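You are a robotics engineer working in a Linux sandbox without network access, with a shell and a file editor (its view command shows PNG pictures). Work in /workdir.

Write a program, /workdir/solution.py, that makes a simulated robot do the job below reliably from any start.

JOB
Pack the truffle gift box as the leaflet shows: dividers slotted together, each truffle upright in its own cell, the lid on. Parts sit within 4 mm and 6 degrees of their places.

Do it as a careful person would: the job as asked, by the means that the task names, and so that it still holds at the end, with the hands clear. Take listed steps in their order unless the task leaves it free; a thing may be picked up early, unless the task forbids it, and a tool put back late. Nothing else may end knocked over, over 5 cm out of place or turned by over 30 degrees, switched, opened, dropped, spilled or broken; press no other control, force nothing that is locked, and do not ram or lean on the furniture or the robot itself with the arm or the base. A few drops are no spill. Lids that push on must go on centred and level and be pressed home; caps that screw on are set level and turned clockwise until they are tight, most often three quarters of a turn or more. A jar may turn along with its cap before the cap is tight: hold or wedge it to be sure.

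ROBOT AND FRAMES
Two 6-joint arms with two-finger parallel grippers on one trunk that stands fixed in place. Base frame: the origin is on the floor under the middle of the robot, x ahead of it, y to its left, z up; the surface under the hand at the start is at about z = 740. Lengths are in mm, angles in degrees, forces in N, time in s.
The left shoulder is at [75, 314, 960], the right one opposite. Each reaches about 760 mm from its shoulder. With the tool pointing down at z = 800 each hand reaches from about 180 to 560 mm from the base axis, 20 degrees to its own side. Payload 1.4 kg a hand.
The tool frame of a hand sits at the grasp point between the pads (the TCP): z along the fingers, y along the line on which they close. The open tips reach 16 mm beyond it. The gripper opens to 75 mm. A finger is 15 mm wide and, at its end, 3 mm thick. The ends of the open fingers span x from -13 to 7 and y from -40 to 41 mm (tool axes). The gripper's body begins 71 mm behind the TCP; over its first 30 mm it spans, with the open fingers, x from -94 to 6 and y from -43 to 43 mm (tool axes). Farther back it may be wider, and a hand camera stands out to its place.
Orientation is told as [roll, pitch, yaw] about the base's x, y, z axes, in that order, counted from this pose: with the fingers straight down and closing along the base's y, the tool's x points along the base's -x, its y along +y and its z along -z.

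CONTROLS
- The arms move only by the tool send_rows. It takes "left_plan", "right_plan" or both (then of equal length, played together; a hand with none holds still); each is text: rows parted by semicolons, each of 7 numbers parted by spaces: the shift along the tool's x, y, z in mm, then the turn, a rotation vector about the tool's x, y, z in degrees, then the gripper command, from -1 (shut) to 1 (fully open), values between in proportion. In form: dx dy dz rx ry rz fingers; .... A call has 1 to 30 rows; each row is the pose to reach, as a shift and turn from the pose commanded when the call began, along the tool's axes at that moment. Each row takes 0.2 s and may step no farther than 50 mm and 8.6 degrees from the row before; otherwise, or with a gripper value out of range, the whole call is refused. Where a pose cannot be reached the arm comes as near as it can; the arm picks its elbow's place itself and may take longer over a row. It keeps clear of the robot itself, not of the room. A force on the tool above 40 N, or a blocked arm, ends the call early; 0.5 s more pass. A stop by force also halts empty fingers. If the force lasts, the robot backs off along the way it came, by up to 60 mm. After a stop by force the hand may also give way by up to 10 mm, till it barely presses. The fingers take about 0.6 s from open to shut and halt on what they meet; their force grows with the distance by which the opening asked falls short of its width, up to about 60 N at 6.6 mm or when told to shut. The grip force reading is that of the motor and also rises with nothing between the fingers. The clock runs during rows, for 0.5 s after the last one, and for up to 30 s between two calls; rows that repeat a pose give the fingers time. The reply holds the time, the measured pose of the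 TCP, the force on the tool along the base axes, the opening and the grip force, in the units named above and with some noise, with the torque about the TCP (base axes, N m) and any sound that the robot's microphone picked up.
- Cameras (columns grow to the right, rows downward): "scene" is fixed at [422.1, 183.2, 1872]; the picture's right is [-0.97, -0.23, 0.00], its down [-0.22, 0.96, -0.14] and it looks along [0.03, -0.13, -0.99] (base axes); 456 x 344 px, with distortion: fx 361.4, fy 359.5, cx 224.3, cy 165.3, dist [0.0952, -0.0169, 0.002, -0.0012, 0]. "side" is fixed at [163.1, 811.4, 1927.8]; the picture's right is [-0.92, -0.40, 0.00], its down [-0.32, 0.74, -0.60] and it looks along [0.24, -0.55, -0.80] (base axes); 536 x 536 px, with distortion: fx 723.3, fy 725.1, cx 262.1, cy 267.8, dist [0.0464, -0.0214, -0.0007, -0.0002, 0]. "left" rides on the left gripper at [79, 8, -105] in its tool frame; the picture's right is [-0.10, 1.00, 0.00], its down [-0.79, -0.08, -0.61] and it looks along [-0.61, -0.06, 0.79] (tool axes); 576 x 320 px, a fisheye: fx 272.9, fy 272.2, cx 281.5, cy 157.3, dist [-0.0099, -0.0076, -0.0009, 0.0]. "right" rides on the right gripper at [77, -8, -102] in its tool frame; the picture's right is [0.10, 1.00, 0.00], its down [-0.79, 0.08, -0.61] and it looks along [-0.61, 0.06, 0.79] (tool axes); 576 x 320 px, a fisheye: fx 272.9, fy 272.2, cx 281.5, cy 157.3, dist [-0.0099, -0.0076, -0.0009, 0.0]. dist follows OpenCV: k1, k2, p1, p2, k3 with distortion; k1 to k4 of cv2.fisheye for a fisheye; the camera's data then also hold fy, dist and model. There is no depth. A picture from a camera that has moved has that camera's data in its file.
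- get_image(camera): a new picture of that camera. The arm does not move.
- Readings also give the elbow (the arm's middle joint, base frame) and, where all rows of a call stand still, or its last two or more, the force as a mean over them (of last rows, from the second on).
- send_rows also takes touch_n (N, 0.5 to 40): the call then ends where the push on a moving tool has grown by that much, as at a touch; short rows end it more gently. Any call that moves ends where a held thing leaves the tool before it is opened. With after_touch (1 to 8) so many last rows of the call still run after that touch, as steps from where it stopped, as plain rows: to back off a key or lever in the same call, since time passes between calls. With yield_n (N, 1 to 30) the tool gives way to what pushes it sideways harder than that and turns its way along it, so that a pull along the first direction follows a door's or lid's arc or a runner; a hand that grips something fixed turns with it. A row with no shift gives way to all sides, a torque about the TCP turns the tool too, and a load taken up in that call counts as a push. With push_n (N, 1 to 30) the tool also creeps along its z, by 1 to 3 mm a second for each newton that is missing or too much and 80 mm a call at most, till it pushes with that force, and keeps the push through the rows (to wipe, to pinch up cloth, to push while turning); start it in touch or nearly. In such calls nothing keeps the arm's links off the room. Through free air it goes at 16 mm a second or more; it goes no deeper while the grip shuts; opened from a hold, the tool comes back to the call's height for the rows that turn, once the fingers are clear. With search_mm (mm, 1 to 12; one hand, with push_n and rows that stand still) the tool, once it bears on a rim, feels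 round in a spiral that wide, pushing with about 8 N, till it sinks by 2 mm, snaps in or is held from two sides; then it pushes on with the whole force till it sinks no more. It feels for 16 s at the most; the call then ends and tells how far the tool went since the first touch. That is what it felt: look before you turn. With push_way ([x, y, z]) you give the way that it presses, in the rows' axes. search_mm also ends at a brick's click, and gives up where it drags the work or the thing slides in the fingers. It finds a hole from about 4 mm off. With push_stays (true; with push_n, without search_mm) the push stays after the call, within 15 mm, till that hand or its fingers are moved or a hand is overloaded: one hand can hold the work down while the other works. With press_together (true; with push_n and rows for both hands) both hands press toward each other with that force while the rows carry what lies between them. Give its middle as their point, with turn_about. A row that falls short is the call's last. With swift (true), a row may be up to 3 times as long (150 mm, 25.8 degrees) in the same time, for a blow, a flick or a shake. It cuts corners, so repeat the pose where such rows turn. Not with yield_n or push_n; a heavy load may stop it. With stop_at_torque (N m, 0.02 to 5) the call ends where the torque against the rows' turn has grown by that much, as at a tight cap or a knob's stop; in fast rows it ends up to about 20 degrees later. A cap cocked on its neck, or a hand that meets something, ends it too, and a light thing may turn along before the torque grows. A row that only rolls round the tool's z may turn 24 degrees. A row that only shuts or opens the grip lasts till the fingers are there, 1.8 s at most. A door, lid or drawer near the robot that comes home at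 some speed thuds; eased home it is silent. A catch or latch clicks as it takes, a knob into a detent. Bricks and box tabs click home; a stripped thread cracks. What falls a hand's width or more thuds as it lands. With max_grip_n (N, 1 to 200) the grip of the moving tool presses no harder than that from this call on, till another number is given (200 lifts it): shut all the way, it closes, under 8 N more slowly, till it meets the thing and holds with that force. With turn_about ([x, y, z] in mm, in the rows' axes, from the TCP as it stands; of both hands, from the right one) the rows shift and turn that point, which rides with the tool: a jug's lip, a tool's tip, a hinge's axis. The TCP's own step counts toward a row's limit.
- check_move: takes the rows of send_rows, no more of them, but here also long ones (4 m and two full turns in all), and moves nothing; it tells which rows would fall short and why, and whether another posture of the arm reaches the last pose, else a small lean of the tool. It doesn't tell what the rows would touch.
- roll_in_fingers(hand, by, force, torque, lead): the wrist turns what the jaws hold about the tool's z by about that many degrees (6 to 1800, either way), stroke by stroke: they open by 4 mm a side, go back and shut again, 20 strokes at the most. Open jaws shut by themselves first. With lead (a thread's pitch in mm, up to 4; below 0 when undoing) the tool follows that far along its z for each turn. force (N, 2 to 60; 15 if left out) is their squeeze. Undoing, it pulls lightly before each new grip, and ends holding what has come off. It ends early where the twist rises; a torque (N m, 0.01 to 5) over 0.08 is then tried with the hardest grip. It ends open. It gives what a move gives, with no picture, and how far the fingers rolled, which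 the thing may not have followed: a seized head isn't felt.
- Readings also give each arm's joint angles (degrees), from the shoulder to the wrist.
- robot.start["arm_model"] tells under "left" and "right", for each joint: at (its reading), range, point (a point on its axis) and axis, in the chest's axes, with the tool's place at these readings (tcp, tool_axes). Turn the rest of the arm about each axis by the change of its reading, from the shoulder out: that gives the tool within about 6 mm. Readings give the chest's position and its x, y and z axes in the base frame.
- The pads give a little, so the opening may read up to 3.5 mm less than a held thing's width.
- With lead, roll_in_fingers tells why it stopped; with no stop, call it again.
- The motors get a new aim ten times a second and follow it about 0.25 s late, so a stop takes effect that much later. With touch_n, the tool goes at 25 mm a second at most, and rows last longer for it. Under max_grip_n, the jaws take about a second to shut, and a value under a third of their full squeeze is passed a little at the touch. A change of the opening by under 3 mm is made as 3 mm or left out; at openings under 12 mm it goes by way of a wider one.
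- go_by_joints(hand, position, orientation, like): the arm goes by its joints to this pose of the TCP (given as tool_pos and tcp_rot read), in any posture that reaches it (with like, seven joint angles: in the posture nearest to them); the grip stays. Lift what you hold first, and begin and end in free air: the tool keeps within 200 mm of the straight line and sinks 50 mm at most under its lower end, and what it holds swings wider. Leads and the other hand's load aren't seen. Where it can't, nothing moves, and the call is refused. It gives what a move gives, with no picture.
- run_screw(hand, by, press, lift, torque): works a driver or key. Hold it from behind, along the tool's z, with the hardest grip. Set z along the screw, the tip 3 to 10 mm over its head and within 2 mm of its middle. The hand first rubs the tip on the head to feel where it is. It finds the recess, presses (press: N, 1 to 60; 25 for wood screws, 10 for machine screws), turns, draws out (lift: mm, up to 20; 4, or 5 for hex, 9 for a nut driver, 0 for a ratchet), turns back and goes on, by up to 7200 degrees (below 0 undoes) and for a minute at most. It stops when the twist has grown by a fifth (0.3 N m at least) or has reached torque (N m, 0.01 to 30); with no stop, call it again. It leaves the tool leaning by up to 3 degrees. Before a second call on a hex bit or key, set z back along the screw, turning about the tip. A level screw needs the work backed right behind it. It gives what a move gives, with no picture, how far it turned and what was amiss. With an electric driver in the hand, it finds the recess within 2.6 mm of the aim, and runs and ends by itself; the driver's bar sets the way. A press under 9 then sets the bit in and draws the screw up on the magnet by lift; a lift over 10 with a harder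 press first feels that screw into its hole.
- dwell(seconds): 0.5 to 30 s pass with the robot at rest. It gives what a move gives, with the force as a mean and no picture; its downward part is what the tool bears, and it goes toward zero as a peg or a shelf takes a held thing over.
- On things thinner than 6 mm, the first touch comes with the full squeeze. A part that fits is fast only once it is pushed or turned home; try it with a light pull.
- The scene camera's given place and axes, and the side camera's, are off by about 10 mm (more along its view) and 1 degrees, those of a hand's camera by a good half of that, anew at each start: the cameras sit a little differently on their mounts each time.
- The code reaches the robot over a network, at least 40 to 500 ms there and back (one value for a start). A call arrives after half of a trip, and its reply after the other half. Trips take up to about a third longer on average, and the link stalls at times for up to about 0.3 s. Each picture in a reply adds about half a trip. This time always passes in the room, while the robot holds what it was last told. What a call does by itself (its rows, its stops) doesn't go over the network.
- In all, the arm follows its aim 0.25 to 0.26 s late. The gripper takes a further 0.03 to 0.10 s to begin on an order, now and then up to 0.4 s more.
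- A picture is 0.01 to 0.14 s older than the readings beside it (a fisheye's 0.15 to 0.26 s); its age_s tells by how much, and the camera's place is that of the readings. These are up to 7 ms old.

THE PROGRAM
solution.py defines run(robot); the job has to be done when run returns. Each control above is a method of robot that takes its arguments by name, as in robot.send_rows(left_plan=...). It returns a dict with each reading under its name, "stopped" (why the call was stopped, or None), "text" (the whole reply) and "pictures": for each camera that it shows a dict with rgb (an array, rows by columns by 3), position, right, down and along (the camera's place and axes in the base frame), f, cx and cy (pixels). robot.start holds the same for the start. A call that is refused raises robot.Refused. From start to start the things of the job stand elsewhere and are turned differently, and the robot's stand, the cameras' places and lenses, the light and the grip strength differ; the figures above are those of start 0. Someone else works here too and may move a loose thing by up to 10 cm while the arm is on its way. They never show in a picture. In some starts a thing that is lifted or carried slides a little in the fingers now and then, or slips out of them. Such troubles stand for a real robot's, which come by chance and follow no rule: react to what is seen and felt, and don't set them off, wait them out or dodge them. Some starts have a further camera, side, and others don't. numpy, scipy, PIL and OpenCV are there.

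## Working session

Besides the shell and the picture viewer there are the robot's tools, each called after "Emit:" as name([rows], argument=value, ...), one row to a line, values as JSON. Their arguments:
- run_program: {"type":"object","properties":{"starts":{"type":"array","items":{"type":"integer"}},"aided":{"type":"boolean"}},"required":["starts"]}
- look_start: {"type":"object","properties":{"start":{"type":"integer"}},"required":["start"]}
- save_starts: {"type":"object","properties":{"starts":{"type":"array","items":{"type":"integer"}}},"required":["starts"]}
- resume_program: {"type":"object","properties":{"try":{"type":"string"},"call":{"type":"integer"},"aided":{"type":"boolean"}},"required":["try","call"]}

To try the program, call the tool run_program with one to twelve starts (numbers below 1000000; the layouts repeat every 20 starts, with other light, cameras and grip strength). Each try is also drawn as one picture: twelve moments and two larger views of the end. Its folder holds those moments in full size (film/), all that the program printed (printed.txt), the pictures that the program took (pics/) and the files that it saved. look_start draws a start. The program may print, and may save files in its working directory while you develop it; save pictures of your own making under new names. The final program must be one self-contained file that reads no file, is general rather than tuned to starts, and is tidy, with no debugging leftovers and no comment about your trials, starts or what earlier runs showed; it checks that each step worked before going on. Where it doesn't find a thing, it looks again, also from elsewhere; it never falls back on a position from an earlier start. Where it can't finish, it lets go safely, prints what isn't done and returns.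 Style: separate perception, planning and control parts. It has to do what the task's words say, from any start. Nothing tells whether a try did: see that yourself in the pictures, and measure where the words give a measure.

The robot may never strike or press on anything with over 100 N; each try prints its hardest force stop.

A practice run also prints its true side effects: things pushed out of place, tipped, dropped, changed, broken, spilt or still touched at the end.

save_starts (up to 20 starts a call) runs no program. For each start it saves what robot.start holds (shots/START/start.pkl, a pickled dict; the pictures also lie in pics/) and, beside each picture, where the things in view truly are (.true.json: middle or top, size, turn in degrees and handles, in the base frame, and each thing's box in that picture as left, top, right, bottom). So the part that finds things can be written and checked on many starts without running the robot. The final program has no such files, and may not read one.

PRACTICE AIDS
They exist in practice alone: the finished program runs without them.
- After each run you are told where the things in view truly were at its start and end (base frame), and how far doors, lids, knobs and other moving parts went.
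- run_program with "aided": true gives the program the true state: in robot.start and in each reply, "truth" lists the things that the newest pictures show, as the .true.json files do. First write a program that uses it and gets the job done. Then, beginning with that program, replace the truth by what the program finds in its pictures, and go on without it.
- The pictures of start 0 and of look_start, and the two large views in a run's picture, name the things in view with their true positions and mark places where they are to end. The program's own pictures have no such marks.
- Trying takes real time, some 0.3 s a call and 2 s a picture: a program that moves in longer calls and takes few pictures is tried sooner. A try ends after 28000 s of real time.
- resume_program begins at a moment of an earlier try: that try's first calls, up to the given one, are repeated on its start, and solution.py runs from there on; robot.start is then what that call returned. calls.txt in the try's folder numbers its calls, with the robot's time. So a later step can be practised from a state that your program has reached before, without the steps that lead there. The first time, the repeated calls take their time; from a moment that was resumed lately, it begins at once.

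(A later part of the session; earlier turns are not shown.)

```bash
cd /workdir; cat src/25_shapes.py src/20_kin.py src/40_find.py
```

```text
# ======================================================================
# The things of the job, each in its own frame: origin under its middle, x along it
# ======================================================================

TABLE_Z = 740.0
TRAY_SIZE = np.array([154.8, 124.6, 8.0])       # half length, half width, height
BOX_SIZE = np.array([88.5, 67.5, 39.0])
BOX_WALL = 5.0
RIB_TOP = 27.0
CELL = 42.0
LID_SIZE = np.array([93.4, 72.7, 13.5])
LID_SKIRT = 9.0
KNOB_RADIUS, KNOB_FOOT, KNOB_TOP = 11.8, 22.0, 36.0
CARD_HEIGHT, CARD_THICKNESS = 22.0, 2.0
GOLD_BLOOM = 0.6                               # how much thicker a card looks in pictures
TRUFFLE_RADIUS, TRUFFLE_MIDDLE = 14.8, 15.2
CUP_FOOT, CUP_RIM, CUP_HEIGHT = 11.0, 14.5, 13.0
FINGERTIP = 16.0


class Edges:
    """Sample points on edges, with each edge's direction and the way to its brighter side, if known."""

    def __init__(self, points=(), tangents=(), brighter=(0, 0, 0)):
        self.points = np.reshape(np.asarray(points, float), (-1, 3))
        self.tangents = np.reshape(np.asarray(tangents, float), (-1, 3))
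        self.brighter = np.zeros_like(self.points) + brighter

    @staticmethod
    def line(corners, spacing=3.0, brighter=(0, 0, 0)):
        edges = Edges()
        corners = np.asarray(corners, float)
        for a, b in zip(corners[:-1], corners[1:]):
            count = max(1, int(round(np.linalg.norm(b - a) / spacing)))
            shares = (np.arange(count)[:, None] + 0.5) / count
            edges += Edges(a + shares * (b - a), np.tile(unit(b - a), (count, 1)), brighter)
        return edges

    @staticmethod
    def rectangle(x, y, z, inside=0, spacing=3.0):
        """A level rectangle; inside is 1 where it is brighter within, -1 where darker."""
        edges = Edges.line([(-x, -y, z), (x, -y, z), (x, y, z), (-x, y, z), (-x, -y, z)], spacing)
        return Edges(edges.points, edges.tangents, inside * np.cross([0, 0, 1], edges.tangents))

    def __add__(self, other):
        return Edges(np.vstack([self.points, other.points]), np.vstack([self.tangents, other.tangents]),
                     np.vstack([self.brighter, other.brighter]))

    def __getitem__(self, chosen):
        return Edges(self.points[chosen], self.tangents[chosen], self.brighter[chosen])

    def __len__(self):
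        return len(self.points)

    def moved(self, T):
        return Edges(apply(T, self.points), rotate(T, self.tangents), rotate(T, self.brighter))

    def facing(self, eye):
        """The same edges, directed so that their normals in a picture point to the brighter side."""
        side = (np.cross(self.points - eye, self.tangents) * self.brighter).sum(1)
        return Edges(self.points, np.where(side[:, None] < 0, -self.tangents, self.tangents), self.brighter)

    @property
    def signed(self):
        return self.brighter.any(1)


class Shape:
    """A thing's edges, and the blocks that make up its body."""

    def __init__(self, edges, blocks):
        self.edges, self.blocks = edges, blocks

    def outline(self, eye):
        return self.edges

    def hides(self, points, eye):
        hidden = np.zeros(len(points), bool)
        ray = np.where(np.abs(points - eye) < 1e-9, 1e-9, points - eye)
        for low, high in self.blocks:
            a, b = (np.add(low, 0.15) - eye) / ray, (np.add(high, -0.15) - eye) / ray
            enters, leaves = np.minimum(a, b).max(1), np.maximum(a, b).min(1)
            hidden |= (enters < leaves) & (enters < 1) & (leaves > 0)
        return hidden


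def block(x, y, foot, top):
    return (-x, -y, foot), (x, y, top)


def uprights(x, y, foot, top, spacing=3.0):
    return sum((Edges.line([(s * x, t * y, foot), (s * x, t * y, top)], spacing) for s in (1, -1) for t in (1, -1)), Edges())


class Tray(Shape):
    def __init__(self):
        x, y, z = TRAY_SIZE
        super().__init__(Edges.rectangle(x, y, z - 0.6, 1, 6), [])

    def outline(self, eye):
        outward = np.cross(self.edges.tangents, [0, 0, 1])
        near = ((eye - self.edges.points) * outward).sum(1) > 0
        return self.edges[~near] + self.edges[near].moved(shift(z=1.5 - TRAY_SIZE[2]))


class Box(Shape):
    def __init__(self):
        x, y, z = BOX_SIZE
        u, v = x - BOX_WALL, y - BOX_WALL
        edges = (Edges.rectangle(x, y, z) + Edges.rectangle(u, v, z, -1) + Edges.rectangle(u, v, BOX_WALL, 0, 5)
                 + Edges.rectangle(x, y, 0, 1, 4) + uprights(x, y, 0, z) + uprights(u, v, BOX_WALL, z))
        for end in (u - 3, 3 - u):
            for middle in (CELL / 2, -CELL / 2):
                for side in (1, -1):
                    edges += Edges.line([(end, middle + 1.6 * side, h) for h in (BOX_WALL + 2, RIB_TOP - 3)], 3, (0, side, 0))
        super().__init__(edges, [((-x, -y, 0), (x, -v, z)), ((-x, v, 0), (x, y, z)), ((-x, -y, 0), (-u, y, z)),
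                                 ((u, -y, 0), (x, y, z)), block(x, y, 0, BOX_WALL)])


class Divider(Shape):
    def __init__(self, length, slots, slots_up):
        self.half = length / 2
        y, top = CARD_THICKNESS / 2, CARD_HEIGHT
        whole = [(-self.half, self.half)]
        self.stretches = stops = np.sort([*whole[0]] + [slot + side for slot in slots for side in (-2.5, 2.5)]).reshape(-1, 2)
        self.tops = sum((Edges.line([(a, 0, top), (b, 0, top)]) for a, b in (stops if slots_up else whole)), Edges())
        self.feet = sum((Edges.line([(a, 0, 0), (b, 0, 0)]) for a, b in (whole if slots_up else stops)), Edges())
        super().__init__(Edges(), [block(self.half, y, 0, top)])

    def outline(self, eye):
        edges = Edges()
        for side in np.array([0.5, -0.5]) * (CARD_THICKNESS + GOLD_BLOOM):
            shows = eye[1] / side > 1
            line = self.feet if shows else self.tops
            edges += Edges(line.points + (0, side, 0), line.tangents, (0, -side, 0))
            for end in (self.half, -self.half):
                if shows != (eye[0] / end > 1) and abs(eye[1]) > 0.15 * eye[2]:
                    edges += Edges.line([(end, side, 1), (end, side, CARD_HEIGHT - 1)], 2.5, (-end, 0, 0))
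        for end in (self.half, -self.half) if abs(eye[1]) < 0.2 * eye[2] else ():
            z = 0 if eye[0] / end > 1 else CARD_HEIGHT
            edges += Edges.line([(end, -0.3, z), (end, 0.3, z)], 0.12, (-end, 0, 0))
        return edges


class Seated(Shape):
    """A divider in the box, where its bright top shows best."""

    def __init__(self, divider):
        y = (CARD_THICKNESS + GOLD_BLOOM) / 2
        lines = [Edges.line([(a, side * y, CARD_HEIGHT), (b, side * y, CARD_HEIGHT)], 3, (0, -side, 0))
                 for a, b in divider.stretches for side in (1, -1)]
        super().__init__(sum(lines, Edges()), divider.blocks)


class Lid(Shape):
    def __init__(self):
        x, y, z = LID_SIZE
        frame, bar = 15.4, 10.0
        pane = (x - frame - bar) / 2
        edges = Edges.rectangle(x, y, z, 1) + Edges.rectangle(x, y, 0, 0, 5) + uprights(x, y, 0, z)
        for side in (1, -1):
            edges += Edges.rectangle(pane, y - frame, z).moved(shift(side * (bar + pane)))
        super().__init__(edges, [block(x, y, 0, z), block(9, 9, z, KNOB_TOP - 1)])

    def outline(self, eye):
        across = unit(np.cross(eye, [0, 0, 1])) * KNOB_RADIUS
        return sum((Edges.line([side * across + (0, 0, z) for z in (KNOB_FOOT, KNOB_TOP - 3)], 2) for side in (1, -1)), self.edges)


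class Truffle(Shape):
    CENTRE = np.array([0, 0, TRUFFLE_MIDDLE])

    def __init__(self):
        super().__init__(Edges(), [])

    @staticmethod
    def rims(centres, eye, count):
        """Points and tangents round the outlines of balls, lowest point first."""
        ray = centres[..., None, :] - eye
        share = TRUFFLE_RADIUS / np.linalg.norm(ray, axis=-1, keepdims=True)
        across = unit(np.cross(ray, [0.01, 0.02, 1]))
        down = np.cross(unit(ray), across)
        angles = np.linspace(0, 2 * np.pi, count, endpoint=False)[:, None]
        outward = np.cos(angles) * down + np.sin(angles) * across
        points = centres[..., None, :] - ray * share ** 2 + outward * TRUFFLE_RADIUS * np.sqrt(1 - share ** 2)
        return points, np.cross(unit(ray), outward)

    def outline(self, eye):
        ball = Edges(*self.rims(self.CENTRE, eye, 44))
        edges = ball[ball.points[:, 2] > TRUFFLE_MIDDLE - 1]
        flare = (CUP_RIM - CUP_FOOT) / CUP_HEIGHT
        steepness = (CUP_FOOT + flare * eye[2]) / max(np.hypot(*eye[:2]), 1e-6)
        if steepness > 0.8:
            return edges
        angles = np.arctan2(eye[1], eye[0]) + np.linspace(-1, 1, 11) * np.arccos(steepness)
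        outward = np.stack([np.cos(angles), np.sin(angles), 0 * angles], 1)
        along = np.cross([0, 0, 1], outward)
        foot, rim = CUP_FOOT * outward, CUP_RIM * outward + (0, 0, CUP_HEIGHT)
        edges += Edges(foot, along, outward) + Edges(rim, along, (0, 0, 1))[1:-1]
        return sum((Edges.line([foot[k], rim[k]], 2.5, outward[k]) for k in (0, -1)), edges)

    def hides(self, points, eye):
        ray = points - eye
        along = np.clip(((self.CENTRE - eye) * ray).sum(1) / (ray * ray).sum(1), 0, 1)
        return np.linalg.norm(eye + along[:, None] * ray - self.CENTRE, axis=1) < TRUFFLE_RADIUS - 0.2


TRAY, BOX, LID, TRUFFLE = Tray(), Box(), Lid(), Truffle()
LONG_DIVIDER = Divider(166.0, (-CELL, 0.0, CELL), slots_up=True)
SHORT_DIVIDER = Divider(122.0, (-CELL / 2, CELL / 2), slots_up=False)
LONG_SEATED, SHORT_SEATED = Seated(LONG_DIVIDER), Seated(SHORT_DIVIDER)


def visible_edges(parts, eye, others=()):
    """The edges of the parts, (shape, pose) each, that neither they nor the others hide from the eye.

    Edges that point at the eye don't show, nor does gold card against gold card.
    """
    edges = sum((shape.outline(apply(inverse(T), eye)).moved(T) for shape, T in parts), Edges())
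    edges = edges[np.abs((unit(edges.points - eye) * edges.tangents).sum(1)) < 0.95]
    for shape, T in list(parts) + list(others):
        back = inverse(T)
        edges = edges[~shape.hides(apply(back, edges.points), apply(back, eye))]
        if isinstance(shape, Divider) and isinstance(parts[0][0], Divider):
            backdrop = eye + 2 * (edges.points - 2 * unit(edges.brighter) - eye)
            edges = edges[~shape.hides(apply(back, backdrop), apply(back, eye))]
    return edges.facing(eye)


def finger_edges(opening):
    """The fingers' outline as their camera sees it, in the tool frame."""
    lines = [[(6, 2.3, 16), (6, 0.7, 16)], [(6, 3.2, 14.5), (6.3, 7.2, -9.7)], [(6.4, 8, -12.6), (6.7, 17.7, -37)]]
    if opening > 30:
        lines.append([(-10, 0.15, 12.5), (-43, 1.75, -26.8)])
    return sum((Edges.line([(x, side * (y + opening / 2), z) for x, y, z in line], 1.6)
                for line in lines for side in (1, -1)), Edges())


def hand_hulls(opening):
    """Convex pieces that cover the gripper, in the tool frame."""
    knuckle = [(6.4, 0, -11), (6.4, 7.5, -11), (-30, 1, -11), (-30, 7.5, -11)]
    pieces = [knuckle + [(6, 0, 16), (6, 3, 16), (-7, 0, 16), (-7, 3, 16)],
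              knuckle + [(7, 0, -70), (7, 27, -58), (7, 27, -72), (-80, 3, -70), (-80, 25, -72), (-54, 2, -40)]]
    hulls = [[(x, side * (y + opening / 2), z) for x, y, z in piece] for piece in pieces for side in (1, -1)]
    return hulls + [[(x, y, z) for x in (8, -40, -94) for y in (-46, -15, 15, 46) for z in (-66, -100)]]


class Kinematics:
    """The arm's chain: swing, shoulder, elbow, wrist pitch, wrist roll, tool spin."""

    UPPER, FORE, WRIST = 264.0, 252.24, 74.0
    TOOL = pose((-44.0, 0.0, -166.3), FINGERS_DOWN)
    LOW = np.array([-140.0, -80.0, 12.0, -250.0, -85.0, -115.0])
    HIGH = np.array([140.0, 115.0, 158.0, -80.0, 85.0, 115.0])

    def __init__(self, side):
        self.root = np.array([60.0, 300.0 * side, 960.0])

    def frames(self, q):
        """The pose of each link at its joint, then that of the tool."""
        offsets = (self.root, (20, 0, 0), (0, 0, self.UPPER), (0, 0, self.FORE), (0, 0, -self.WRIST), (0, 0, 0))
        frames, T = [], np.eye(4)
        for k, (offset, axis) in enumerate(zip(offsets, JOINT_AXES)):
            T = T @ pose(offset, rot(q[..., k, None] * axis))
            frames.append(T)
        return frames + [T @ self.TOOL]

    def forward(self, q):
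        return self.frames(q)[-1]

    def solve(self, T):
        """The joint angles for a tool pose, and how many mm the arm has to spare."""
        wrist = T @ inverse(self.TOOL)
        x, y, z = wrist[:3, 3] - self.root
        swing = np.degrees(np.arctan2(y, x))
        pitch, roll, spin = Rotation.from_matrix(rot([0, 0, -swing]) @ wrist[:3, :3]).as_euler("YXZ", degrees=True)
        out = np.hypot(x, y) - 20 + self.WRIST * np.sin(np.radians(pitch))
        up = z + self.WRIST * np.cos(np.radians(pitch))
        span = np.hypot(out, up)
        bend = np.arccos(np.clip((span ** 2 - self.UPPER ** 2 - self.FORE ** 2) / (2 * self.UPPER * self.FORE), -1, 1))
        shoulder = np.arctan2(out, up) - np.arctan2(self.FORE * np.sin(bend), self.UPPER + self.FORE * np.cos(bend))
        shoulder, bend = np.degrees([shoulder, bend])
        return np.array([swing, shoulder, bend, pitch - shoulder - bend, roll, spin]), self.UPPER + self.FORE - span


def sweep(view, shape, z, xs, ys, yaws, count):
    """The level poses on a grid where the shape's outline agrees best with the picture."""
    back = inverse(view.pose)
    edges = visible_edges([(shape, np.eye(4))], np.array([0.3, 0.2, view.pose[2, 3] - z]))
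    edges = edges[::max(1, len(edges) // 70)]
    places = np.stack(np.meshgrid(xs, ys, [z]), -1).reshape(-1, 3)
    scores = []
    for yaw in yaws:
        T = back @ pose(places, rot([0, 0, yaw]))
        at, normals = view.outline(apply(T, edges.points), rotate(T, edges.tangents))
        scores.append(view.edge_response(at, normals, edges.signed, 4).mean(-1))
    scores, found = np.array(scores), []
    for _ in range(count):
        i, k = np.unravel_index(scores.argmax(), scores.shape)
        found.append(flat_pose(*places[k], yaws[i]))
        near = np.linalg.norm(places - places[k], axis=1) < 25
        scores[np.ix_(np.abs(wrap(yaws - yaws[i], 180)) < 20, near)] = -1
    return found


def find_from_afar(view, shape, z):
    """Likely poses of a large thing in a fixed camera's picture, as (quality, pose), the best first."""
    view = view.suited_to(shape)
    back, found = inverse(view.pose), []
    for guess in sweep(view, shape, z, np.arange(280, 760, 12.0), np.arange(-540, 541, 12.0), np.arange(-90, 90, 7.5), 16):
        edges = visible_edges([(shape, np.eye(4))], apply(inverse(guess), view.pose[:3, 3]))
        fit = Fit([(view, edges, lambda x: back @ guess @ planar(x) @ pose(x[..., 3:] * (0, 0, 1)))], (8, 8, 5, 10))
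        fit.refine((4, 3, 2, 1.5))
        found.append((fit.quality, guess @ planar(fit.x)))
    return sorted(found, key=lambda item: -item[0])


def apart(a, b):
    return np.linalg.norm(a[:2, 3] - b[:2, 3])


def overview(view):
    """The poses of the box, the lid and the left and right tray; None for what doesn't show."""
    def best(candidates, least, allowed):
        return next((T for quality, T in candidates if quality > least and allowed(T)), None)

    trays = find_from_afar(view, TRAY, TABLE_Z)
    lid = best(find_from_afar(view, LID, TABLE_Z + TRAY_SIZE[2]), 0.55, lambda T: True)
    found = {"left": best(trays, 0.55, lambda T: T[1, 3] > 100), "right": best(trays, 0.55, lambda T: T[1, 3] < -100), "lid": lid}
    found["box"] = best(find_from_afar(view, BOX, TABLE_Z), 0.22,
                        lambda T: all(other is None or apart(T, other) > 130 for other in found.values()))
    return found
```

```bash
cd /workdir; cat src/30_view.py; cat dev/dbg.py dev/e8.py dev/mk.sh dev/ed.py dev/n.sh dev/sum.py dev/lib.py; ls dev runs runs/025* 
```

```text
# ======================================================================
# Perception
# ======================================================================

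DULL = 100.0


def warmth(colours):
    """Near 0 for grey things, about 0.2 for wood, more for gold card."""
    return (colours[..., 0] - colours[..., 2]) / (colours.sum(-1) + 30)


def yellowness(colours):
    """Below 0 for pink, near 0 for grey, about 0.12 for wood and 0.25 for gold card."""
    return (colours[..., 1] - colours[..., 2]) / (colours.sum(-1) + 30)


def goldness(colours):
    """About 0.1 more for gold card than for wood or grey, even where it glares."""
    return colours @ (-1, 2, -1) / (colours.sum(-1) + 80)


class View:
    """One picture with its lens; points are given in the camera's frame."""

    BINS = 24

    def __init__(self, picture):
        self.rgb = np.asarray(picture["rgb"])
        self.height, self.width = self.rgb.shape[:2]
        self.focal = np.array([picture["f"], picture.get("fy", picture["f"])])
        self.centre = np.array([picture["cx"], picture["cy"]])
        self.dist = np.concatenate([np.asarray(picture.get("dist", []), float), np.zeros(5)])
        self.fisheye = picture.get("model") == "fisheye"
        axes = np.array([picture["right"], picture["down"], picture["along"]]).T
        self.pose = pose(picture["position"], Rotation.from_matrix(axes).as_matrix())
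        self.image = cv2.GaussianBlur(self.rgb.astype(np.float32), (0, 0), 0.6)
        self.free = np.zeros(self.rgb.shape[:2], np.uint8)
        self.free[3:-3, 3:-3] = 1
        if self.fisheye:
            rows, columns = np.mgrid[:self.height, :self.width]
            self.free[np.hypot(columns - self.centre[0], rows - self.centre[1]) > 1.02 * self.focal[0]] = 0
        self._responses = {}

    def _shaded(self, levels):
        view = copy.copy(self)
        view.image, view._responses = np.repeat(levels[..., None], 3, 2).astype(np.float32), {}
        return view

    @cached_property
    def tinted(self):
        """The same view with grey things bright, and wood and glare dark, whatever the light."""
        glare = np.maximum(self.image[..., 0] - 205, 0)
        return self._shaded(np.clip(170 - 450 * warmth(self.image) - 1.5 * glare, 20, 230))

    @cached_property
    def golden(self):
        """The same view with gold card bright and all else dark."""
        gold = goldness(cv2.GaussianBlur(self.image, (0, 0), 0.5))
        return self._shaded(np.clip(DULL + 1200 * (gold - np.median(gold[self.free > 0])), DULL, 230))

    def suited_to(self, shape):
        return self.tinted if shape is TRAY else self.golden if isinstance(shape, Divider) else self

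    def _distort(self, x, y):
        k = self.dist
        r2 = x * x + y * y
        if self.fisheye:
            gain = 1 + r2 * (k[0] + r2 * (k[1] + r2 * (k[2] + r2 * k[3])))
            return x * gain, y * gain
        r2 = np.minimum(r2, 1.5)
        gain = 1 + r2 * (k[0] + r2 * (k[1] + r2 * k[4]))
        return (x * gain + 2 * k[2] * x * y + k[3] * (r2 + 2 * x * x),
                y * gain + k[2] * (r2 + 2 * y * y) + 2 * k[3] * x * y)

    def pixels(self, points):
        x, y, z = points[..., 0], points[..., 1], points[..., 2]
        if self.fisheye:
            r = np.maximum(np.hypot(x, y), 1e-6)
            scale = np.minimum(np.arctan2(r, z), 1.6) / r
        else:
            scale = 1 / np.maximum(z, 1.0)
        return np.stack(self._distort(x * scale, y * scale), -1) * self.focal + self.centre

    def rays(self, pixels):
        goal = (np.asarray(pixels, float) - self.centre) / self.focal
        p = goal.copy()
        for _ in range(8):
            p += goal - np.stack(self._distort(p[..., 0], p[..., 1]), -1)
        if not self.fisheye:
            return unit(np.concatenate([p, np.ones_like(p[..., :1])], -1))
        angle = np.linalg.norm(p, axis=-1, keepdims=True)
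        return np.concatenate([unit(p) * np.sin(angle), np.cos(angle)], -1)

    def outline(self, points, tangents):
        """The pixels of edge points and the edges' normals in the picture."""
        at = self.pixels(points)
        along = unit(self.pixels(points + 0.5 * tangents) - at)
        return at, np.stack([-along[..., 1], along[..., 0]], -1)

    def _indices(self, at):
        return (np.clip(np.rint(at[..., 1]).astype(int), 0, self.height - 1),
                np.clip(np.rint(at[..., 0]).astype(int), 0, self.width - 1))

    def shows(self, at):
        return self.free[self._indices(at)] > 0

    def hide(self, corners, margin):
        """Leaves the convex hull of these points out of all later searches."""
        hull = cv2.convexHull(np.rint(self.pixels(corners)).astype(np.int32))
        cv2.fillConvexPoly(self.free, hull, 0)
        cv2.polylines(self.free, [hull], True, 0, 2 * margin + 1)
        self._responses = {}

    def colours(self, at):
        flat = np.asarray(at, np.float32).reshape(-1, at.shape[-2], 2)
        found = cv2.remap(self.image, flat, None, cv2.INTER_LINEAR, borderMode=cv2.BORDER_REPLICATE)
        return found.reshape(at.shape[:-1] + (3,))

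    def sample(self, points):
        """The colours at points of the frame that the view is posed in, and whether they show."""
        at = self.pixels(apply(inverse(self.pose), points))
        return self.colours(at), self.shows(at)

    def edge_response(self, at, normals, signed, blur):
        """How clearly an edge with this normal passes within some pixels of each place, 0 to 1."""
        if blur not in self._responses:
            self._responses[blur] = self._response_maps(blur)
        maps, rows, columns = self._responses[blur], *self._indices(at)
        if blur > 3:
            rows, columns = rows // 2, columns // 2
        bins = np.rint(np.arctan2(normals[..., 1], normals[..., 0]) * self.BINS / (2 * np.pi)).astype(int)
        reverse = maps[(bins + self.BINS // 2) % self.BINS, rows, columns]
        return np.maximum(maps[bins % self.BINS, rows, columns], np.where(signed, 0.3, 1.0) * reverse)

    def _response_maps(self, blur):
        if 0 not in self._responses:
            smooth = cv2.GaussianBlur(self.image, (0, 0), 0.7)
            level = cv2.GaussianBlur(smooth.mean(2), (0, 0), 2)[..., None] + 25
            gx = cv2.Sobel(smooth, -1, 1, 0, scale=1 / 8) / level
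            gy = cv2.Sobel(smooth, -1, 0, 1, scale=1 / 8) / level
            xx, xy, yy = (gx * gx).sum(2), (gx * gy).sum(2), (gy * gy).sum(2)
            strength = (xx + yy) / (xx + yy + 0.045 ** 2) * self.free
            direction = 0.5 * np.arctan2(2 * xy, xx - yy)
            direction += np.pi * (gx.sum(2) * np.cos(direction) + gy.sum(2) * np.sin(direction) < 0)
            angles = np.arange(self.BINS, dtype=np.float32) * np.float32(2 * np.pi / self.BINS)
            self._responses[0] = strength * np.exp(16 * (np.cos(direction - angles[:, None, None]) - 1))
        maps = self._responses[0]
        if blur > 3:
            maps = np.maximum.reduce([maps[:, i:i + self.height - 1:2, j:j + self.width - 1:2] for i in (0, 1) for j in (0, 1)])
            maps, blur = np.pad(maps, ((0, 0), (0, 1), (0, 1))), blur // 2
        disc = cv2.getStructuringElement(cv2.MORPH_ELLIPSE, (2 * (blur // 2) + 1,) * 2)
        return np.array([cv2.GaussianBlur(cv2.dilate(m, disc), (0, 0), 0.6 * blur) for m in maps])

    def edges_near(self, at, normals, signed, reach, count=4):
        """The offsets along the normals and the strengths of the clearest edges within reach."""
        steps = np.arange(-reach - 1.5, reach + 1.6, 0.5)
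        line = at[:, None] + steps[:, None] * normals[:, None]
        along = np.stack([normals[:, 1], -normals[:, 0]], -1)[:, None]
        profile = sum(self.colours(line + d * along) for d in (-1.5, -0.5, 0.5, 1.5)) / 4
        rise = profile[:, 4:] + profile[:, 3:-1] - profile[:, 1:-3] - profile[:, :-4]
        slope = np.linalg.norm(rise, axis=2) / (3 * (profile.mean((1, 2))[:, None] + 25))
        before, here, after = slope[:, :-2], slope[:, 1:-1], slope[:, 2:]
        peak = (here > before) & (here >= after) & self.shows(line[:, 3:-3])
        peak &= ~signed[:, None] | (rise[:, 1:-1] @ (0.45, 0.45, 0.1) > 0)
        offsets = steps[3:-3] + 0.25 * (after - before) / np.maximum(2 * here - before - after, 1e-9)
        strength = np.where(peak, here, 0.0)
        best = np.argsort(-strength, 1)[:, :count]
        strength = np.take_along_axis(strength, best, 1)
        return np.where(strength > 0, np.take_along_axis(offsets, best, 1), 0.0), strength


import pickle, time
np.set_printoptions(precision=2, suppress=True, linewidth=200)
NOTES = open('notes.txt', 'w'); LOG = []; T0 = time.time(); STATE = {'n': 0, 'truth': None, 'pic': None}


def note(tag, *args, fit=None):
    print('%4d %4.0f %s' % (STATE['n'], time.time() - T0, tag), *['%.2f' % a if isinstance(a, float) else a for a in args], flush=True, file=NOTES)
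    if fit is not None and fit.sights:
        im = cv2.resize(fit.sights[0][0].rgb[..., ::-1], None, fx=2, fy=2, interpolation=cv2.INTER_CUBIC)
        for (view, _, _), (at, _), shown, good in zip(fit.sights, fit._outlines(fit.x), fit.shown, fit.matched):
            if view.rgb is not fit.sights[0][0].rgb: continue
            for u, g in zip(at[shown], good[shown]):
                x, y = np.rint(u * 2 + .5).astype(int); im[y:y + 2, x:x + 2] = (0, 255, 0) if g else (0, 0, 255)
        STATE['k'] = STATE.get('k', 0) + 1
        cv2.imwrite('fit_%03d_%03d_%s.jpg' % (STATE['n'], STATE['k'], tag), im[::-1, ::-1], [1, 93, cv2.IMWRITE_JPEG_SAMPLING_FACTOR, cv2.IMWRITE_JPEG_SAMPLING_FACTOR_444])


class Spy:
    def __init__(s, robot): s.robot = robot; s.start = robot.start; s.Refused = robot.Refused; s.last = robot.start

    def __getattr__(s, name):
        def call(**kw):
            STATE['n'] += 1
            r = getattr(s.robot, name)(**kw)
            if r.get('truth'): STATE['truth'] = r['truth']
            if name == 'get_image':
                LOG.append(dict(n=STATE['n'], cam=kw['camera'], pic=r['pictures'][kw['camera']], truth=r.get('truth'),
                                read={k: v for k, v in s.last.items() if k not in ('pictures', 'truth', 'text')},
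                                state={k: copy.deepcopy(f()) for k, f in WATCH.items()}))
            else: s.last = r
            return r
        return call


WATCH = {}; MOVES = []


_look = Eye.look
def look(self, site, spreads=(NEAR, FAR), covers=(), **kw):
    names = {id(v): k for k, v in globals().items() if isinstance(v, Shape)}; load = self.arm.load
    info = dict(shape=names[id(site.shape)], pose=site.pose, things=[(t.kind, names[id(t.shape)], t.place) for t in site.things],
                held=[(names[id(load.shape)], load.held)] if load else [], covers=[(names[id(s)], T) for s, T in covers], spreads=spreads)
    view = _look(self, site, spreads, covers, **kw)
    info['result'] = view.pose if view else None; LOG[-1]['look'] = info
    return view
Eye.look = look


def watch(eyes):
    for h, e in eyes.items():
        WATCH[h] = lambda e=e: dict(mount=e.mount, pose=e.arm.pose, offsets=e.arm.offsets, drift=e.arm.drift, lean=e.arm.lean)


def checkpoint(job):
    save(job, '%02d' % len(job.steps)); note('step', job.steps[0][0])


def run(robot):
    try: main(Spy(robot))
    except Trouble as e: print('TROUBLE', e)
    finally: pickle.dump(LOG, open('log.pkl', 'wb'))


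def save(job, name):
    """checkpoint for resume_program"""
    robot = job.robot
    class P(pickle.Pickler):
        def persistent_id(s, o):
            if o is robot: return 'robot'
            if isinstance(o, Shape): return next(k for k, v in globals().items() if v is o)
            if isinstance(o, (type, type(save))) and globals().get(o.__name__) is o: return o.__name__
            if isinstance(o, dict) and 'pictures' in o: return 'reply'
    steps, job.steps = job.steps, len(job.steps)
    P(open('cp_%s.pkl' % name, 'wb')).dump((STATE['n'], job)); job.steps = steps; note('checkpoint', name, 'call', STATE['n'])
    open('cp_%s.key' % name, 'w').write(repr(robot.last['left_tool_pos'] + robot.last['right_tool_pos']))


def restore(robot, path=None):
    import glob
    if path is None:
        here = np.array(list(robot.start['left_tool_pos']) + list(robot.start['right_tool_pos']))
        keys = sorted(glob.glob('/workdir/runs/*/cp_*.key'), reverse=True)
        path = min(keys, key=lambda k: round(np.abs(np.array(eval(open(k).read())) - here).max(), 2))[:-3] + 'pkl'
    print('resumed', path)
    class U(pickle.Unpickler):
        def persistent_load(s, k): return robot if k == 'robot' else robot.start if k == 'reply' else globals()[k]
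    STATE['n'], job = U(open(path, 'rb')).load(); watch({a.hand: a.eye for a in job.arms})
    job.steps = job.plan()[-job.steps:]
    return job


def truth(name, near=None):
    ts = [t for t in STATE['truth'] or [] if name in t['name']]
    if near is not None: ts = sorted(ts, key=lambda t: np.hypot(*(near[:2, 3] - t['centre'][:2])))[:1]
    return [(*[int(v) for v in t['centre']], int(t['yaw']), t['tilt']) for t in ts]


def report(site):
    print('site', site.pose[:3, 3], round(heading(site.pose), 1), [(t.kind[:5], *np.round((site.pose @ t.place)[:2, 3]).astype(int).tolist()) for t in site.things])


def main(robot):
    if robot.start['t'] > 1:
        job = restore(robot)
    else:
        job = Packer(robot); watch({a.hand: a.eye for a in job.arms})
    job.work()
    job.withdraw()
    if job.steps: print('Not done from', job.steps[0][0], len(job.steps))
cd /workdir; cat src/*.py dev/dbg.py dev/$1.py > solution.py; python -c "import ast;ast.parse(open('solution.py').read())"

def sub(f,a,b):
    f='/workdir/'+f; s=open(f).read(); assert s.count(a)==1,(f,a,s.count(a)); open(f,'w').write(s.replace(a,b))
def cut(f,a,b,new):
    f='/workdir/'+f; s=open(f).read(); i=s.index(a); j=s.index(b,i) if b else len(s); open(f,'w').write(s[:i]+new+s[j:])
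# n.sh run from to : compact notes
awk -v a=$2 -v b=$3 '$1>=a && $1<=b' /workdir/runs/$1/notes.txt | grep -v -e " peak " -e " colour " -e checkpoint | sed -E 's/^ *([0-9]+) +[0-9]+ /\1 /; s/\[ +/[/g; s/ +\]/]/g; s/  +/ /g; s/ None$//; s/([0-9]\.[0-9])[0-9]([] ])/\1\2/g' | cut -c1-${4:-170}
import sys,re,glob,numpy as np
for r in sorted(sum((glob.glob(f'/workdir/runs/{a}*') for a in sys.argv[1:]),[])):
    L=[l.split() for l in open(r+'/notes.txt')]
    def sup(name):
        v=[float(l[l.index(name)+1]) for l in L if l[2]=='locate' and name in l]
        return '%s %.2f/%.2f'%(name,min(v),np.median(v)) if v else ''
    pl=[np.array(re.search(r'\[(.*?)\]',' '.join(l)).group(1).split(),float) for l in L if l[2]=='placed']
    F=[np.linalg.norm(np.array(re.findall(r'\[(.*?)\]',' '.join(l))[2].split(),float)) for l in L if l[2]=='move']
    fit=[float(l[5 if l[4]=='divider' else 4]) for l in L if l[2]=='fit' and l[3]!='truffle']
    print(r.split('/')[-1],'calls',L[-1][0],'sec',L[-1][1],sup('box'),sup('tray'),sup('lid'),'fitmin',sorted(fit)[:3],'levels',sum(l[2]=='level' for l in L),'lidlooks',sum(l[2]=='lid' for l in L),'Fmax %.0f'%max(F))
< truncated lines 302-1761 >
...4_locate.jpg
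fit_052_015_fit.jpg
fit_054_016_locate.jpg
fit_054_017_fit.jpg
fit_059_018_locate.jpg
fit_061_019_locate.jpg
fit_061_020_fit.jpg
fit_063_021_locate.jpg
fit_063_022_fit.jpg
fit_069_023_locate.jpg
fit_071_024_locate.jpg
fit_073_025_locate.jpg
fit_075_026_locate.jpg
fit_078_027_locate.jpg
fit_082_028_locate.jpg
fit_082_029_fit.jpg
fit_084_030_locate.jpg
fit_084_031_fit.jpg
fit_091_032_locate.jpg
fit_093_033_locate.jpg
fit_095_034_locate.jpg
fit_097_035_locate.jpg
fit_099_036_locate.jpg
fit_101_037_locate.jpg
fit_104_038_locate.jpg
fit_109_039_locate.jpg
fit_111_040_locate.jpg
fit_113_041_locate.jpg
fit_115_042_locate.jpg
fit_115_043_fit.jpg
fit_117_044_locate.jpg
fit_117_045_fit.jpg
fit_123_046_locate.jpg
fit_125_047_locate.jpg
fit_127_048_locate.jpg
fit_129_049_locate.jpg
fit_131_050_locate.jpg
fit_133_051_locate.jpg
fit_136_052_locate.jpg
fit_139_053_locate.jpg
fit_141_054_locate.jpg
fit_143_055_locate.jpg
fit_145_056_locate.jpg
fit_147_057_locate.jpg
fit_149_058_locate.jpg
fit_152_059_locate.jpg
fit_155_060_locate.jpg
fit_157_061_locate.jpg
fit_159_062_locate.jpg
fit_161_063_locate.jpg
fit_163_064_locate.jpg
fit_166_065_locate.jpg
fit_169_066_locate.jpg
fit_171_067_locate.jpg
fit_173_068_locate.jpg
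fit_175_069_locate.jpg
fit_177_070_locate.jpg
fit_180_071_locate.jpg
fit_186_072_locate.jpg
fit_189_073_locate.jpg
fit_191_074_locate.jpg
fit_193_075_locate.jpg
fit_195_076_locate.jpg
fit_197_077_locate.jpg
fit_200_078_locate.jpg
fit_203_079_locate.jpg
fit_205_080_locate.jpg
fit_207_081_locate.jpg
fit_209_082_locate.jpg
fit_211_083_locate.jpg
fit_214_084_locate.jpg
fit_217_085_locate.jpg
fit_219_086_locate.jpg
fit_221_087_locate.jpg
fit_223_088_locate.jpg
fit_226_089_locate.jpg
fit_229_090_locate.jpg
fit_231_091_locate.jpg
fit_233_092_locate.jpg
fit_235_093_locate.jpg
fit_237_094_locate.jpg
fit_239_095_locate.jpg
fit_242_096_locate.jpg
fit_248_097_locate.jpg
fit_251_098_locate.jpg
fit_253_099_locate.jpg
fit_255_100_locate.jpg
fit_257_101_locate.jpg
fit_260_102_locate.jpg
fit_263_103_locate.jpg
fit_265_104_locate.jpg
fit_267_105_locate.jpg
fit_269_106_locate.jpg
fit_272_107_locate.jpg
fit_275_108_locate.jpg
fit_277_109_locate.jpg
fit_279_110_locate.jpg
fit_281_111_locate.jpg
fit_284_112_locate.jpg
fit_287_113_locate.jpg
fit_289_114_locate.jpg
fit_291_115_locate.jpg
fit_293_116_locate.jpg
fit_296_117_locate.jpg
fit_302_118_locate.jpg
fit_305_119_locate.jpg
fit_307_120_locate.jpg
fit_309_121_locate.jpg
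fit_311_122_locate.jpg
fit_314_123_locate.jpg
fit_317_124_locate.jpg
fit_319_125_locate.jpg
fit_321_126_locate.jpg
fit_323_127_locate.jpg
fit_326_128_locate.jpg
fit_329_129_locate.jpg
fit_331_130_locate.jpg
fit_333_131_locate.jpg
fit_335_132_locate.jpg
fit_337_133_locate.jpg
fit_339_134_locate.jpg
fit_342_135_locate.jpg
fit_345_136_locate.jpg
fit_347_137_locate.jpg
fit_349_138_locate.jpg
fit_351_139_locate.jpg
fit_353_140_locate.jpg
fit_355_141_locate.jpg
fit_358_142_locate.jpg
fit_364_143_locate.jpg
fit_367_144_locate.jpg
fit_369_145_locate.jpg
fit_371_146_locate.jpg
fit_373_147_locate.jpg
fit_375_148_locate.jpg
fit_378_149_locate.jpg
fit_381_150_locate.jpg
fit_383_151_locate.jpg
fit_385_152_locate.jpg
fit_387_153_locate.jpg
fit_390_154_locate.jpg
fit_393_155_locate.jpg
fit_395_156_locate.jpg
fit_397_157_locate.jpg
fit_399_158_locate.jpg
fit_402_159_locate.jpg
fit_405_160_locate.jpg
fit_407_161_locate.jpg
fit_409_162_locate.jpg
fit_411_163_locate.jpg
fit_413_164_locate.jpg
fit_415_165_locate.jpg
fit_418_166_locate.jpg
log.pkl
notes.txt
pics
printed.txt
solution.py

runs/025_start110:
calls.txt
cp_21.key
cp_21.pkl
cp_22.key
cp_22.pkl
cp_23.key
cp_23.pkl
cp_24.key
cp_24.pkl
cp_25.key
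cp_25.pkl
cp_26.key
cp_26.pkl
film
film.png
fit_019_001_locate.jpg
fit_021_002_locate.jpg
fit_023_003_locate.jpg
fit_030_004_locate.jpg
fit_032_005_locate.jpg
fit_034_006_locate.jpg
fit_036_007_locate.jpg
fit_039_008_locate.jpg
fit_041_009_locate.jpg
fit_043_010_locate.jpg
fit_046_011_locate.jpg
fit_048_012_locate.jpg
fit_050_013_locate.jpg
fit_052_014_locate.jpg
fit_052_015_fit.jpg
fit_054_016_locate.jpg
fit_054_017_fit.jpg
fit_059_018_locate.jpg
fit_061_019_locate.jpg
fit_061_020_fit.jpg
fit_063_021_locate.jpg
fit_063_022_fit.jpg
fit_069_023_locate.jpg
fit_071_024_locate.jpg
fit_073_025_locate.jpg
fit_075_026_locate.jpg
fit_077_027_locate.jpg
fit_079_028_locate.jpg
fit_081_029_locate.jpg
fit_085_030_locate.jpg
fit_087_031_locate.jpg
fit_089_032_locate.jpg
fit_091_033_locate.jpg
fit_093_034_locate.jpg
fit_095_035_locate.jpg
fit_098_036_locate.jpg
fit_101_037_locate.jpg
log.pkl
notes.txt
pics
printed.txt
solution.py

runs/025_start111:
calls.txt
cp_01.key
cp_01.pkl
cp_02.key
cp_02.pkl
cp_03.key
cp_03.pkl
cp_04.key
cp_04.pkl
cp_05.key
cp_05.pkl
cp_06.key
cp_06.pkl
cp_07.key
cp_07.pkl
cp_08.key
cp_08.pkl
cp_09.key
cp_09.pkl
cp_10.key
cp_10.pkl
cp_11.key
cp_11.pkl
cp_12.key
cp_12.pkl
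cp_13.key
cp_13.pkl
cp_14.key
cp_14.pkl
cp_15.key
cp_15.pkl
cp_16.key
cp_16.pkl
cp_17.key
cp_17.pkl
cp_18.key
cp_18.pkl
cp_19.key
cp_19.pkl
cp_20.key
cp_20.pkl
cp_21.key
cp_21.pkl
cp_22.key
cp_22.pkl
cp_23.key
cp_23.pkl
cp_24.key
cp_24.pkl
cp_25.key
cp_25.pkl
cp_26.key
cp_26.pkl
film
film.png
fit_019_001_locate.jpg
fit_021_002_locate.jpg
fit_023_003_locate.jpg
fit_030_004_locate.jpg
fit_032_005_locate.jpg
fit_034_006_locate.jpg
fit_036_007_locate.jpg
fit_039_008_locate.jpg
fit_041_009_locate.jpg
fit_043_010_locate.jpg
fit_046_011_locate.jpg
fit_048_012_locate.jpg
fit_050_013_locate.jpg
fit_052_014_locate.jpg
fit_052_015_fit.jpg
fit_054_016_locate.jpg
fit_054_017_fit.jpg
fit_059_018_locate.jpg
fit_061_019_locate.jpg
fit_061_020_fit.jpg
fit_063_021_locate.jpg
fit_063_022_fit.jpg
fit_070_023_locate.jpg
fit_072_024_locate.jpg
fit_074_025_locate.jpg
fit_076_026_locate.jpg
fit_078_027_locate.jpg
fit_081_028_locate.jpg
fit_085_029_locate.jpg
fit_085_030_fit.jpg
fit_087_031_locate.jpg
fit_087_032_fit.jpg
fit_094_033_locate.jpg
fit_096_034_locate.jpg
fit_098_035_locate.jpg
fit_100_036_locate.jpg
fit_102_037_locate.jpg
fit_105_038_locate.jpg
fit_110_039_locate.jpg
fit_112_040_locate.jpg
fit_114_041_locate.jpg
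fit_116_042_locate.jpg
fit_116_043_fit.jpg
fit_118_044_locate.jpg
fit_118_045_fit.jpg
fit_124_046_locate.jpg
fit_126_047_locate.jpg
fit_128_048_locate.jpg
fit_130_049_locate.jpg
fit_132_050_locate.jpg
fit_135_051_locate.jpg
fit_139_052_locate.jpg
fit_139_053_fit.jpg
fit_141_054_locate.jpg
fit_141_055_fit.jpg
fit_150_056_locate.jpg
fit_152_057_locate.jpg
fit_154_058_locate.jpg
fit_156_059_locate.jpg
fit_159_060_locate.jpg
fit_163_061_locate.jpg
fit_163_062_fit.jpg
fit_165_063_locate.jpg
fit_165_064_fit.jpg
fit_173_065_locate.jpg
fit_175_066_locate.jpg
fit_177_067_locate.jpg
fit_179_068_locate.jpg
fit_181_069_locate.jpg
fit_184_070_locate.jpg
fit_189_071_locate.jpg
fit_189_072_fit.jpg
fit_191_073_locate.jpg
fit_191_074_fit.jpg
fit_195_075_locate.jpg
fit_195_076_in_hand.jpg
fit_197_077_locate.jpg
fit_203_078_locate.jpg
fit_203_079_fit.jpg
fit_205_080_locate.jpg
fit_205_081_fit.jpg
fit_207_082_locate.jpg
fit_207_083_fit.jpg
fit_209_084_locate.jpg
fit_209_085_fit.jpg
fit_213_086_locate.jpg
fit_213_087_in_hand.jpg
fit_216_088_locate.jpg
fit_221_089_locate.jpg
fit_221_090_fit.jpg
fit_223_091_locate.jpg
fit_223_092_fit.jpg
fit_225_093_locate.jpg
fit_225_094_fit.jpg
fit_227_095_locate.jpg
fit_227_096_fit.jpg
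fit_231_097_locate.jpg
fit_231_098_in_hand.jpg
fit_234_099_locate.jpg
fit_239_100_locate.jpg
fit_239_101_fit.jpg
fit_241_102_locate.jpg
fit_241_103_fit.jpg
fit_243_104_locate.jpg
fit_243_105_fit.jpg
fit_247_106_locate.jpg
fit_247_107_in_hand.jpg
fit_249_108_locate.jpg
fit_253_109_locate.jpg
fit_253_110_fit.jpg
fit_255_111_locate.jpg
fit_255_112_fit.jpg
fit_257_113_locate.jpg
fit_257_114_fit.jpg
fit_259_115_locate.jpg
fit_259_116_fit.jpg
fit_263_117_locate.jpg
fit_263_118_in_hand.jpg
fit_266_119_locate.jpg
fit_273_120_locate.jpg
fit_273_121_fit.jpg
fit_275_122_locate.jpg
fit_275_123_fit.jpg
fit_277_124_locate.jpg
fit_277_125_fit.jpg
fit_279_126_locate.jpg
fit_279_127_fit.jpg
fit_281_128_locate.jpg
fit_281_129_fit.jpg
fit_286_130_locate.jpg
fit_288_131_locate.jpg
fit_288_132_fit.jpg
fit_290_133_locate.jpg
fit_290_134_fit.jpg
fit_292_135_locate.jpg
fit_292_136_fit.jpg
fit_294_137_locate.jpg
fit_294_138_fit.jpg
fit_298_139_locate.jpg
fit_298_140_in_hand.jpg
fit_301_141_locate.jpg
fit_308_142_locate.jpg
fit_308_143_fit.jpg
fit_310_144_locate.jpg
fit_312_145_locate.jpg
fit_314_146_locate.jpg
fit_316_147_locate.jpg
fit_316_148_fit.jpg
fit_318_149_locate.jpg
fit_318_150_fit.jpg
fit_322_151_locate.jpg
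fit_322_152_in_hand.jpg
fit_324_153_locate.jpg
fit_329_154_locate.jpg
fit_329_155_fit.jpg
fit_331_156_locate.jpg
fit_331_157_fit.jpg
fit_333_158_locate.jpg
fit_333_159_fit.jpg
fit_337_160_locate.jpg
fit_337_161_in_hand.jpg
fit_339_162_locate.jpg
fit_343_163_locate.jpg
fit_343_164_fit.jpg
fit_345_165_locate.jpg
fit_345_166_fit.jpg
fit_347_167_locate.jpg
fit_347_168_fit.jpg
fit_351_169_locate.jpg
fit_351_170_in_hand.jpg
fit_353_171_locate.jpg
fit_357_172_locate.jpg
fit_357_173_fit.jpg
fit_359_174_locate.jpg
fit_359_175_fit.jpg
fit_361_176_locate.jpg
fit_361_177_fit.jpg
fit_363_178_locate.jpg
fit_363_179_fit.jpg
fit_367_180_locate.jpg
fit_367_181_in_hand.jpg
fit_370_182_locate.jpg
fit_374_183_locate.jpg
fit_374_184_fit.jpg
fit_376_185_locate.jpg
fit_376_186_fit.jpg
fit_378_187_locate.jpg
fit_378_188_fit.jpg
fit_382_189_locate.jpg
fit_382_190_in_hand.jpg
fit_384_191_locate.jpg
fit_388_192_locate.jpg
fit_388_193_fit.jpg
fit_390_194_locate.jpg
fit_390_195_fit.jpg
fit_392_196_locate.jpg
fit_392_197_fit.jpg
fit_396_198_locate.jpg
fit_396_199_in_hand.jpg
fit_398_200_locate.jpg
fit_403_201_locate.jpg
fit_403_202_fit.jpg
fit_405_203_locate.jpg
fit_405_204_fit.jpg
fit_407_205_locate.jpg
fit_407_206_fit.jpg
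fit_409_207_locate.jpg
fit_409_208_fit.jpg
fit_413_209_locate.jpg
fit_413_210_in_hand.jpg
fit_416_211_locate.jpg
fit_422_212_locate.jpg
fit_422_213_fit.jpg
fit_424_214_locate.jpg
fit_424_215_fit.jpg
fit_426_216_locate.jpg
fit_426_217_fit.jpg
fit_430_218_locate.jpg
fit_430_219_in_hand.jpg
fit_433_220_locate.jpg
fit_437_221_locate.jpg
fit_437_222_fit.jpg
fit_439_223_locate.jpg
fit_444_224_locate.jpg
fit_446_225_locate.jpg
fit_448_226_locate.jpg
fit_451_227_locate.jpg
fit_453_228_locate.jpg
fit_457_229_locate.jpg
fit_461_230_locate.jpg
fit_463_231_locate.jpg
fit_463_232_in_hand.jpg
fit_466_233_locate.jpg
fit_466_234_in_hand.jpg
fit_471_235_locate.jpg
fit_471_236_in_hand.jpg
fit_474_237_locate.jpg
fit_474_238_in_hand.jpg
fit_476_239_locate.jpg
fit_476_240_in_hand.jpg
fit_481_241_locate.jpg
fit_481_242_in_hand.jpg
log.pkl
notes.txt
pics
printed.txt
solution.py

runs/025_start112:
calls.txt
cp_09.key
cp_09.pkl
cp_10.key
cp_10.pkl
cp_11.key
cp_11.pkl
cp_12.key
cp_12.pkl
cp_13.key
cp_13.pkl
cp_14.key
cp_14.pkl
cp_15.key
cp_15.pkl
cp_16.key
cp_16.pkl
cp_17.key
cp_17.pkl
cp_18.key
cp_18.pkl
cp_19.key
cp_19.pkl
cp_20.key
cp_20.pkl
cp_21.key
cp_21.pkl
cp_22.key
cp_22.pkl
cp_23.key
cp_23.pkl
cp_24.key
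cp_24.pkl
cp_25.key
cp_25.pkl
cp_26.key
cp_26.pkl
film
film.png
fit_019_001_locate.jpg
fit_021_002_locate.jpg
fit_023_003_locate.jpg
fit_030_004_locate.jpg
fit_032_005_locate.jpg
fit_034_006_locate.jpg
fit_036_007_locate.jpg
fit_039_008_locate.jpg
fit_041_009_locate.jpg
fit_043_010_locate.jpg
fit_046_011_locate.jpg
fit_048_012_locate.jpg
fit_050_013_locate.jpg
fit_052_014_locate.jpg
fit_052_015_fit.jpg
fit_054_016_locate.jpg
fit_054_017_fit.jpg
fit_059_018_locate.jpg
fit_061_019_locate.jpg
fit_061_020_fit.jpg
fit_063_021_locate.jpg
fit_063_022_fit.jpg
fit_071_023_locate.jpg
fit_073_024_locate.jpg
fit_075_025_locate.jpg
fit_077_026_locate.jpg
fit_079_027_locate.jpg
fit_082_028_locate.jpg
fit_086_029_locate.jpg
fit_086_030_fit.jpg
fit_088_031_locate.jpg
fit_088_032_fit.jpg
fit_094_033_locate.jpg
fit_096_034_locate.jpg
fit_098_035_locate.jpg
fit_100_036_locate.jpg
fit_102_037_locate.jpg
fit_105_038_locate.jpg
fit_110_039_locate.jpg
fit_112_040_locate.jpg
fit_114_041_locate.jpg
fit_116_042_locate.jpg
fit_116_043_fit.jpg
fit_118_044_locate.jpg
fit_118_045_fit.jpg
fit_125_046_locate.jpg
fit_127_047_locate.jpg
fit_129_048_locate.jpg
fit_131_049_locate.jpg
fit_133_050_locate.jpg
fit_135_051_locate.jpg
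fit_137_052_locate.jpg
fit_141_053_locate.jpg
fit_145_054_locate.jpg
fit_145_055_fit.jpg
fit_147_056_locate.jpg
fit_147_057_fit.jpg
fit_153_058_locate.jpg
fit_155_059_locate.jpg
fit_157_060_locate.jpg
fit_159_061_locate.jpg
fit_162_062_locate.jpg
fit_166_063_locate.jpg
fit_166_064_fit.jpg
fit_168_065_locate.jpg
fit_168_066_fit.jpg
fit_174_067_locate.jpg
fit_176_068_locate.jpg
fit_178_069_locate.jpg
fit_180_070_locate.jpg
fit_182_071_locate.jpg
fit_185_072_locate.jpg
fit_190_073_locate.jpg
fit_190_074_fit.jpg
fit_192_075_locate.jpg
fit_192_076_fit.jpg
fit_194_077_locate.jpg
fit_194_078_fit.jpg
fit_198_079_locate.jpg
fit_198_080_in_hand.jpg
fit_201_081_locate.jpg
fit_205_082_locate.jpg
fit_205_083_fit.jpg
fit_207_084_locate.jpg
fit_207_085_fit.jpg
fit_209_086_locate.jpg
fit_209_087_fit.jpg
fit_211_088_locate.jpg
fit_211_089_fit.jpg
fit_213_090_locate.jpg
fit_213_091_fit.jpg
fit_217_092_locate.jpg
fit_217_093_in_hand.jpg
fit_220_094_locate.jpg
fit_224_095_locate.jpg
fit_224_096_fit.jpg
fit_226_097_locate.jpg
fit_226_098_fit.jpg
fit_228_099_locate.jpg
fit_228_100_fit.jpg
fit_230_101_locate.jpg
fit_230_102_fit.jpg
fit_232_103_locate.jpg
fit_232_104_fit.jpg
fit_236_105_locate.jpg
fit_236_106_in_hand.jpg
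fit_239_107_locate.jpg
fit_244_108_locate.jpg
fit_244_109_fit.jpg
fit_246_110_locate.jpg
fit_246_111_fit.jpg
fit_248_112_locate.jpg
fit_248_113_fit.jpg
fit_252_114_locate.jpg
fit_252_115_in_hand.jpg
fit_255_116_locate.jpg
fit_259_117_locate.jpg
fit_259_118_fit.jpg
fit_261_119_locate.jpg
fit_261_120_fit.jpg
fit_263_121_locate.jpg
fit_263_122_fit.jpg
fit_265_123_locate.jpg
fit_265_124_fit.jpg
fit_267_125_locate.jpg
fit_267_126_fit.jpg
fit_271_127_locate.jpg
fit_271_128_in_hand.jpg
fit_274_129_locate.jpg
fit_281_130_locate.jpg
fit_281_131_fit.jpg
fit_283_132_locate.jpg
fit_283_133_fit.jpg
fit_285_134_locate.jpg
fit_285_135_fit.jpg
fit_289_136_locate.jpg
fit_289_137_in_hand.jpg
fit_291_138_locate.jpg
fit_295_139_locate.jpg
fit_295_140_fit.jpg
fit_297_141_locate.jpg
fit_297_142_fit.jpg
fit_299_143_locate.jpg
fit_299_144_fit.jpg
fit_303_145_locate.jpg
fit_303_146_in_hand.jpg
fit_306_147_locate.jpg
fit_313_148_locate.jpg
fit_313_149_fit.jpg
fit_315_150_locate.jpg
fit_320_151_locate.jpg
fit_322_152_locate.jpg
fit_324_153_locate.jpg
fit_326_154_locate.jpg
fit_328_155_locate.jpg
fit_330_156_locate.jpg
fit_336_157_locate.jpg
fit_338_158_locate.jpg
fit_340_159_locate.jpg
fit_342_160_locate.jpg
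fit_344_161_locate.jpg
fit_346_162_locate.jpg
fit_352_163_locate.jpg
fit_354_164_locate.jpg
fit_356_165_locate.jpg
fit_358_166_locate.jpg
fit_360_167_locate.jpg
fit_362_168_locate.jpg
fit_368_169_locate.jpg
fit_370_170_locate.jpg
fit_372_171_locate.jpg
fit_374_172_locate.jpg
fit_376_173_locate.jpg
fit_378_174_locate.jpg
log.pkl
notes.txt
pics
printed.txt
solution.py
```

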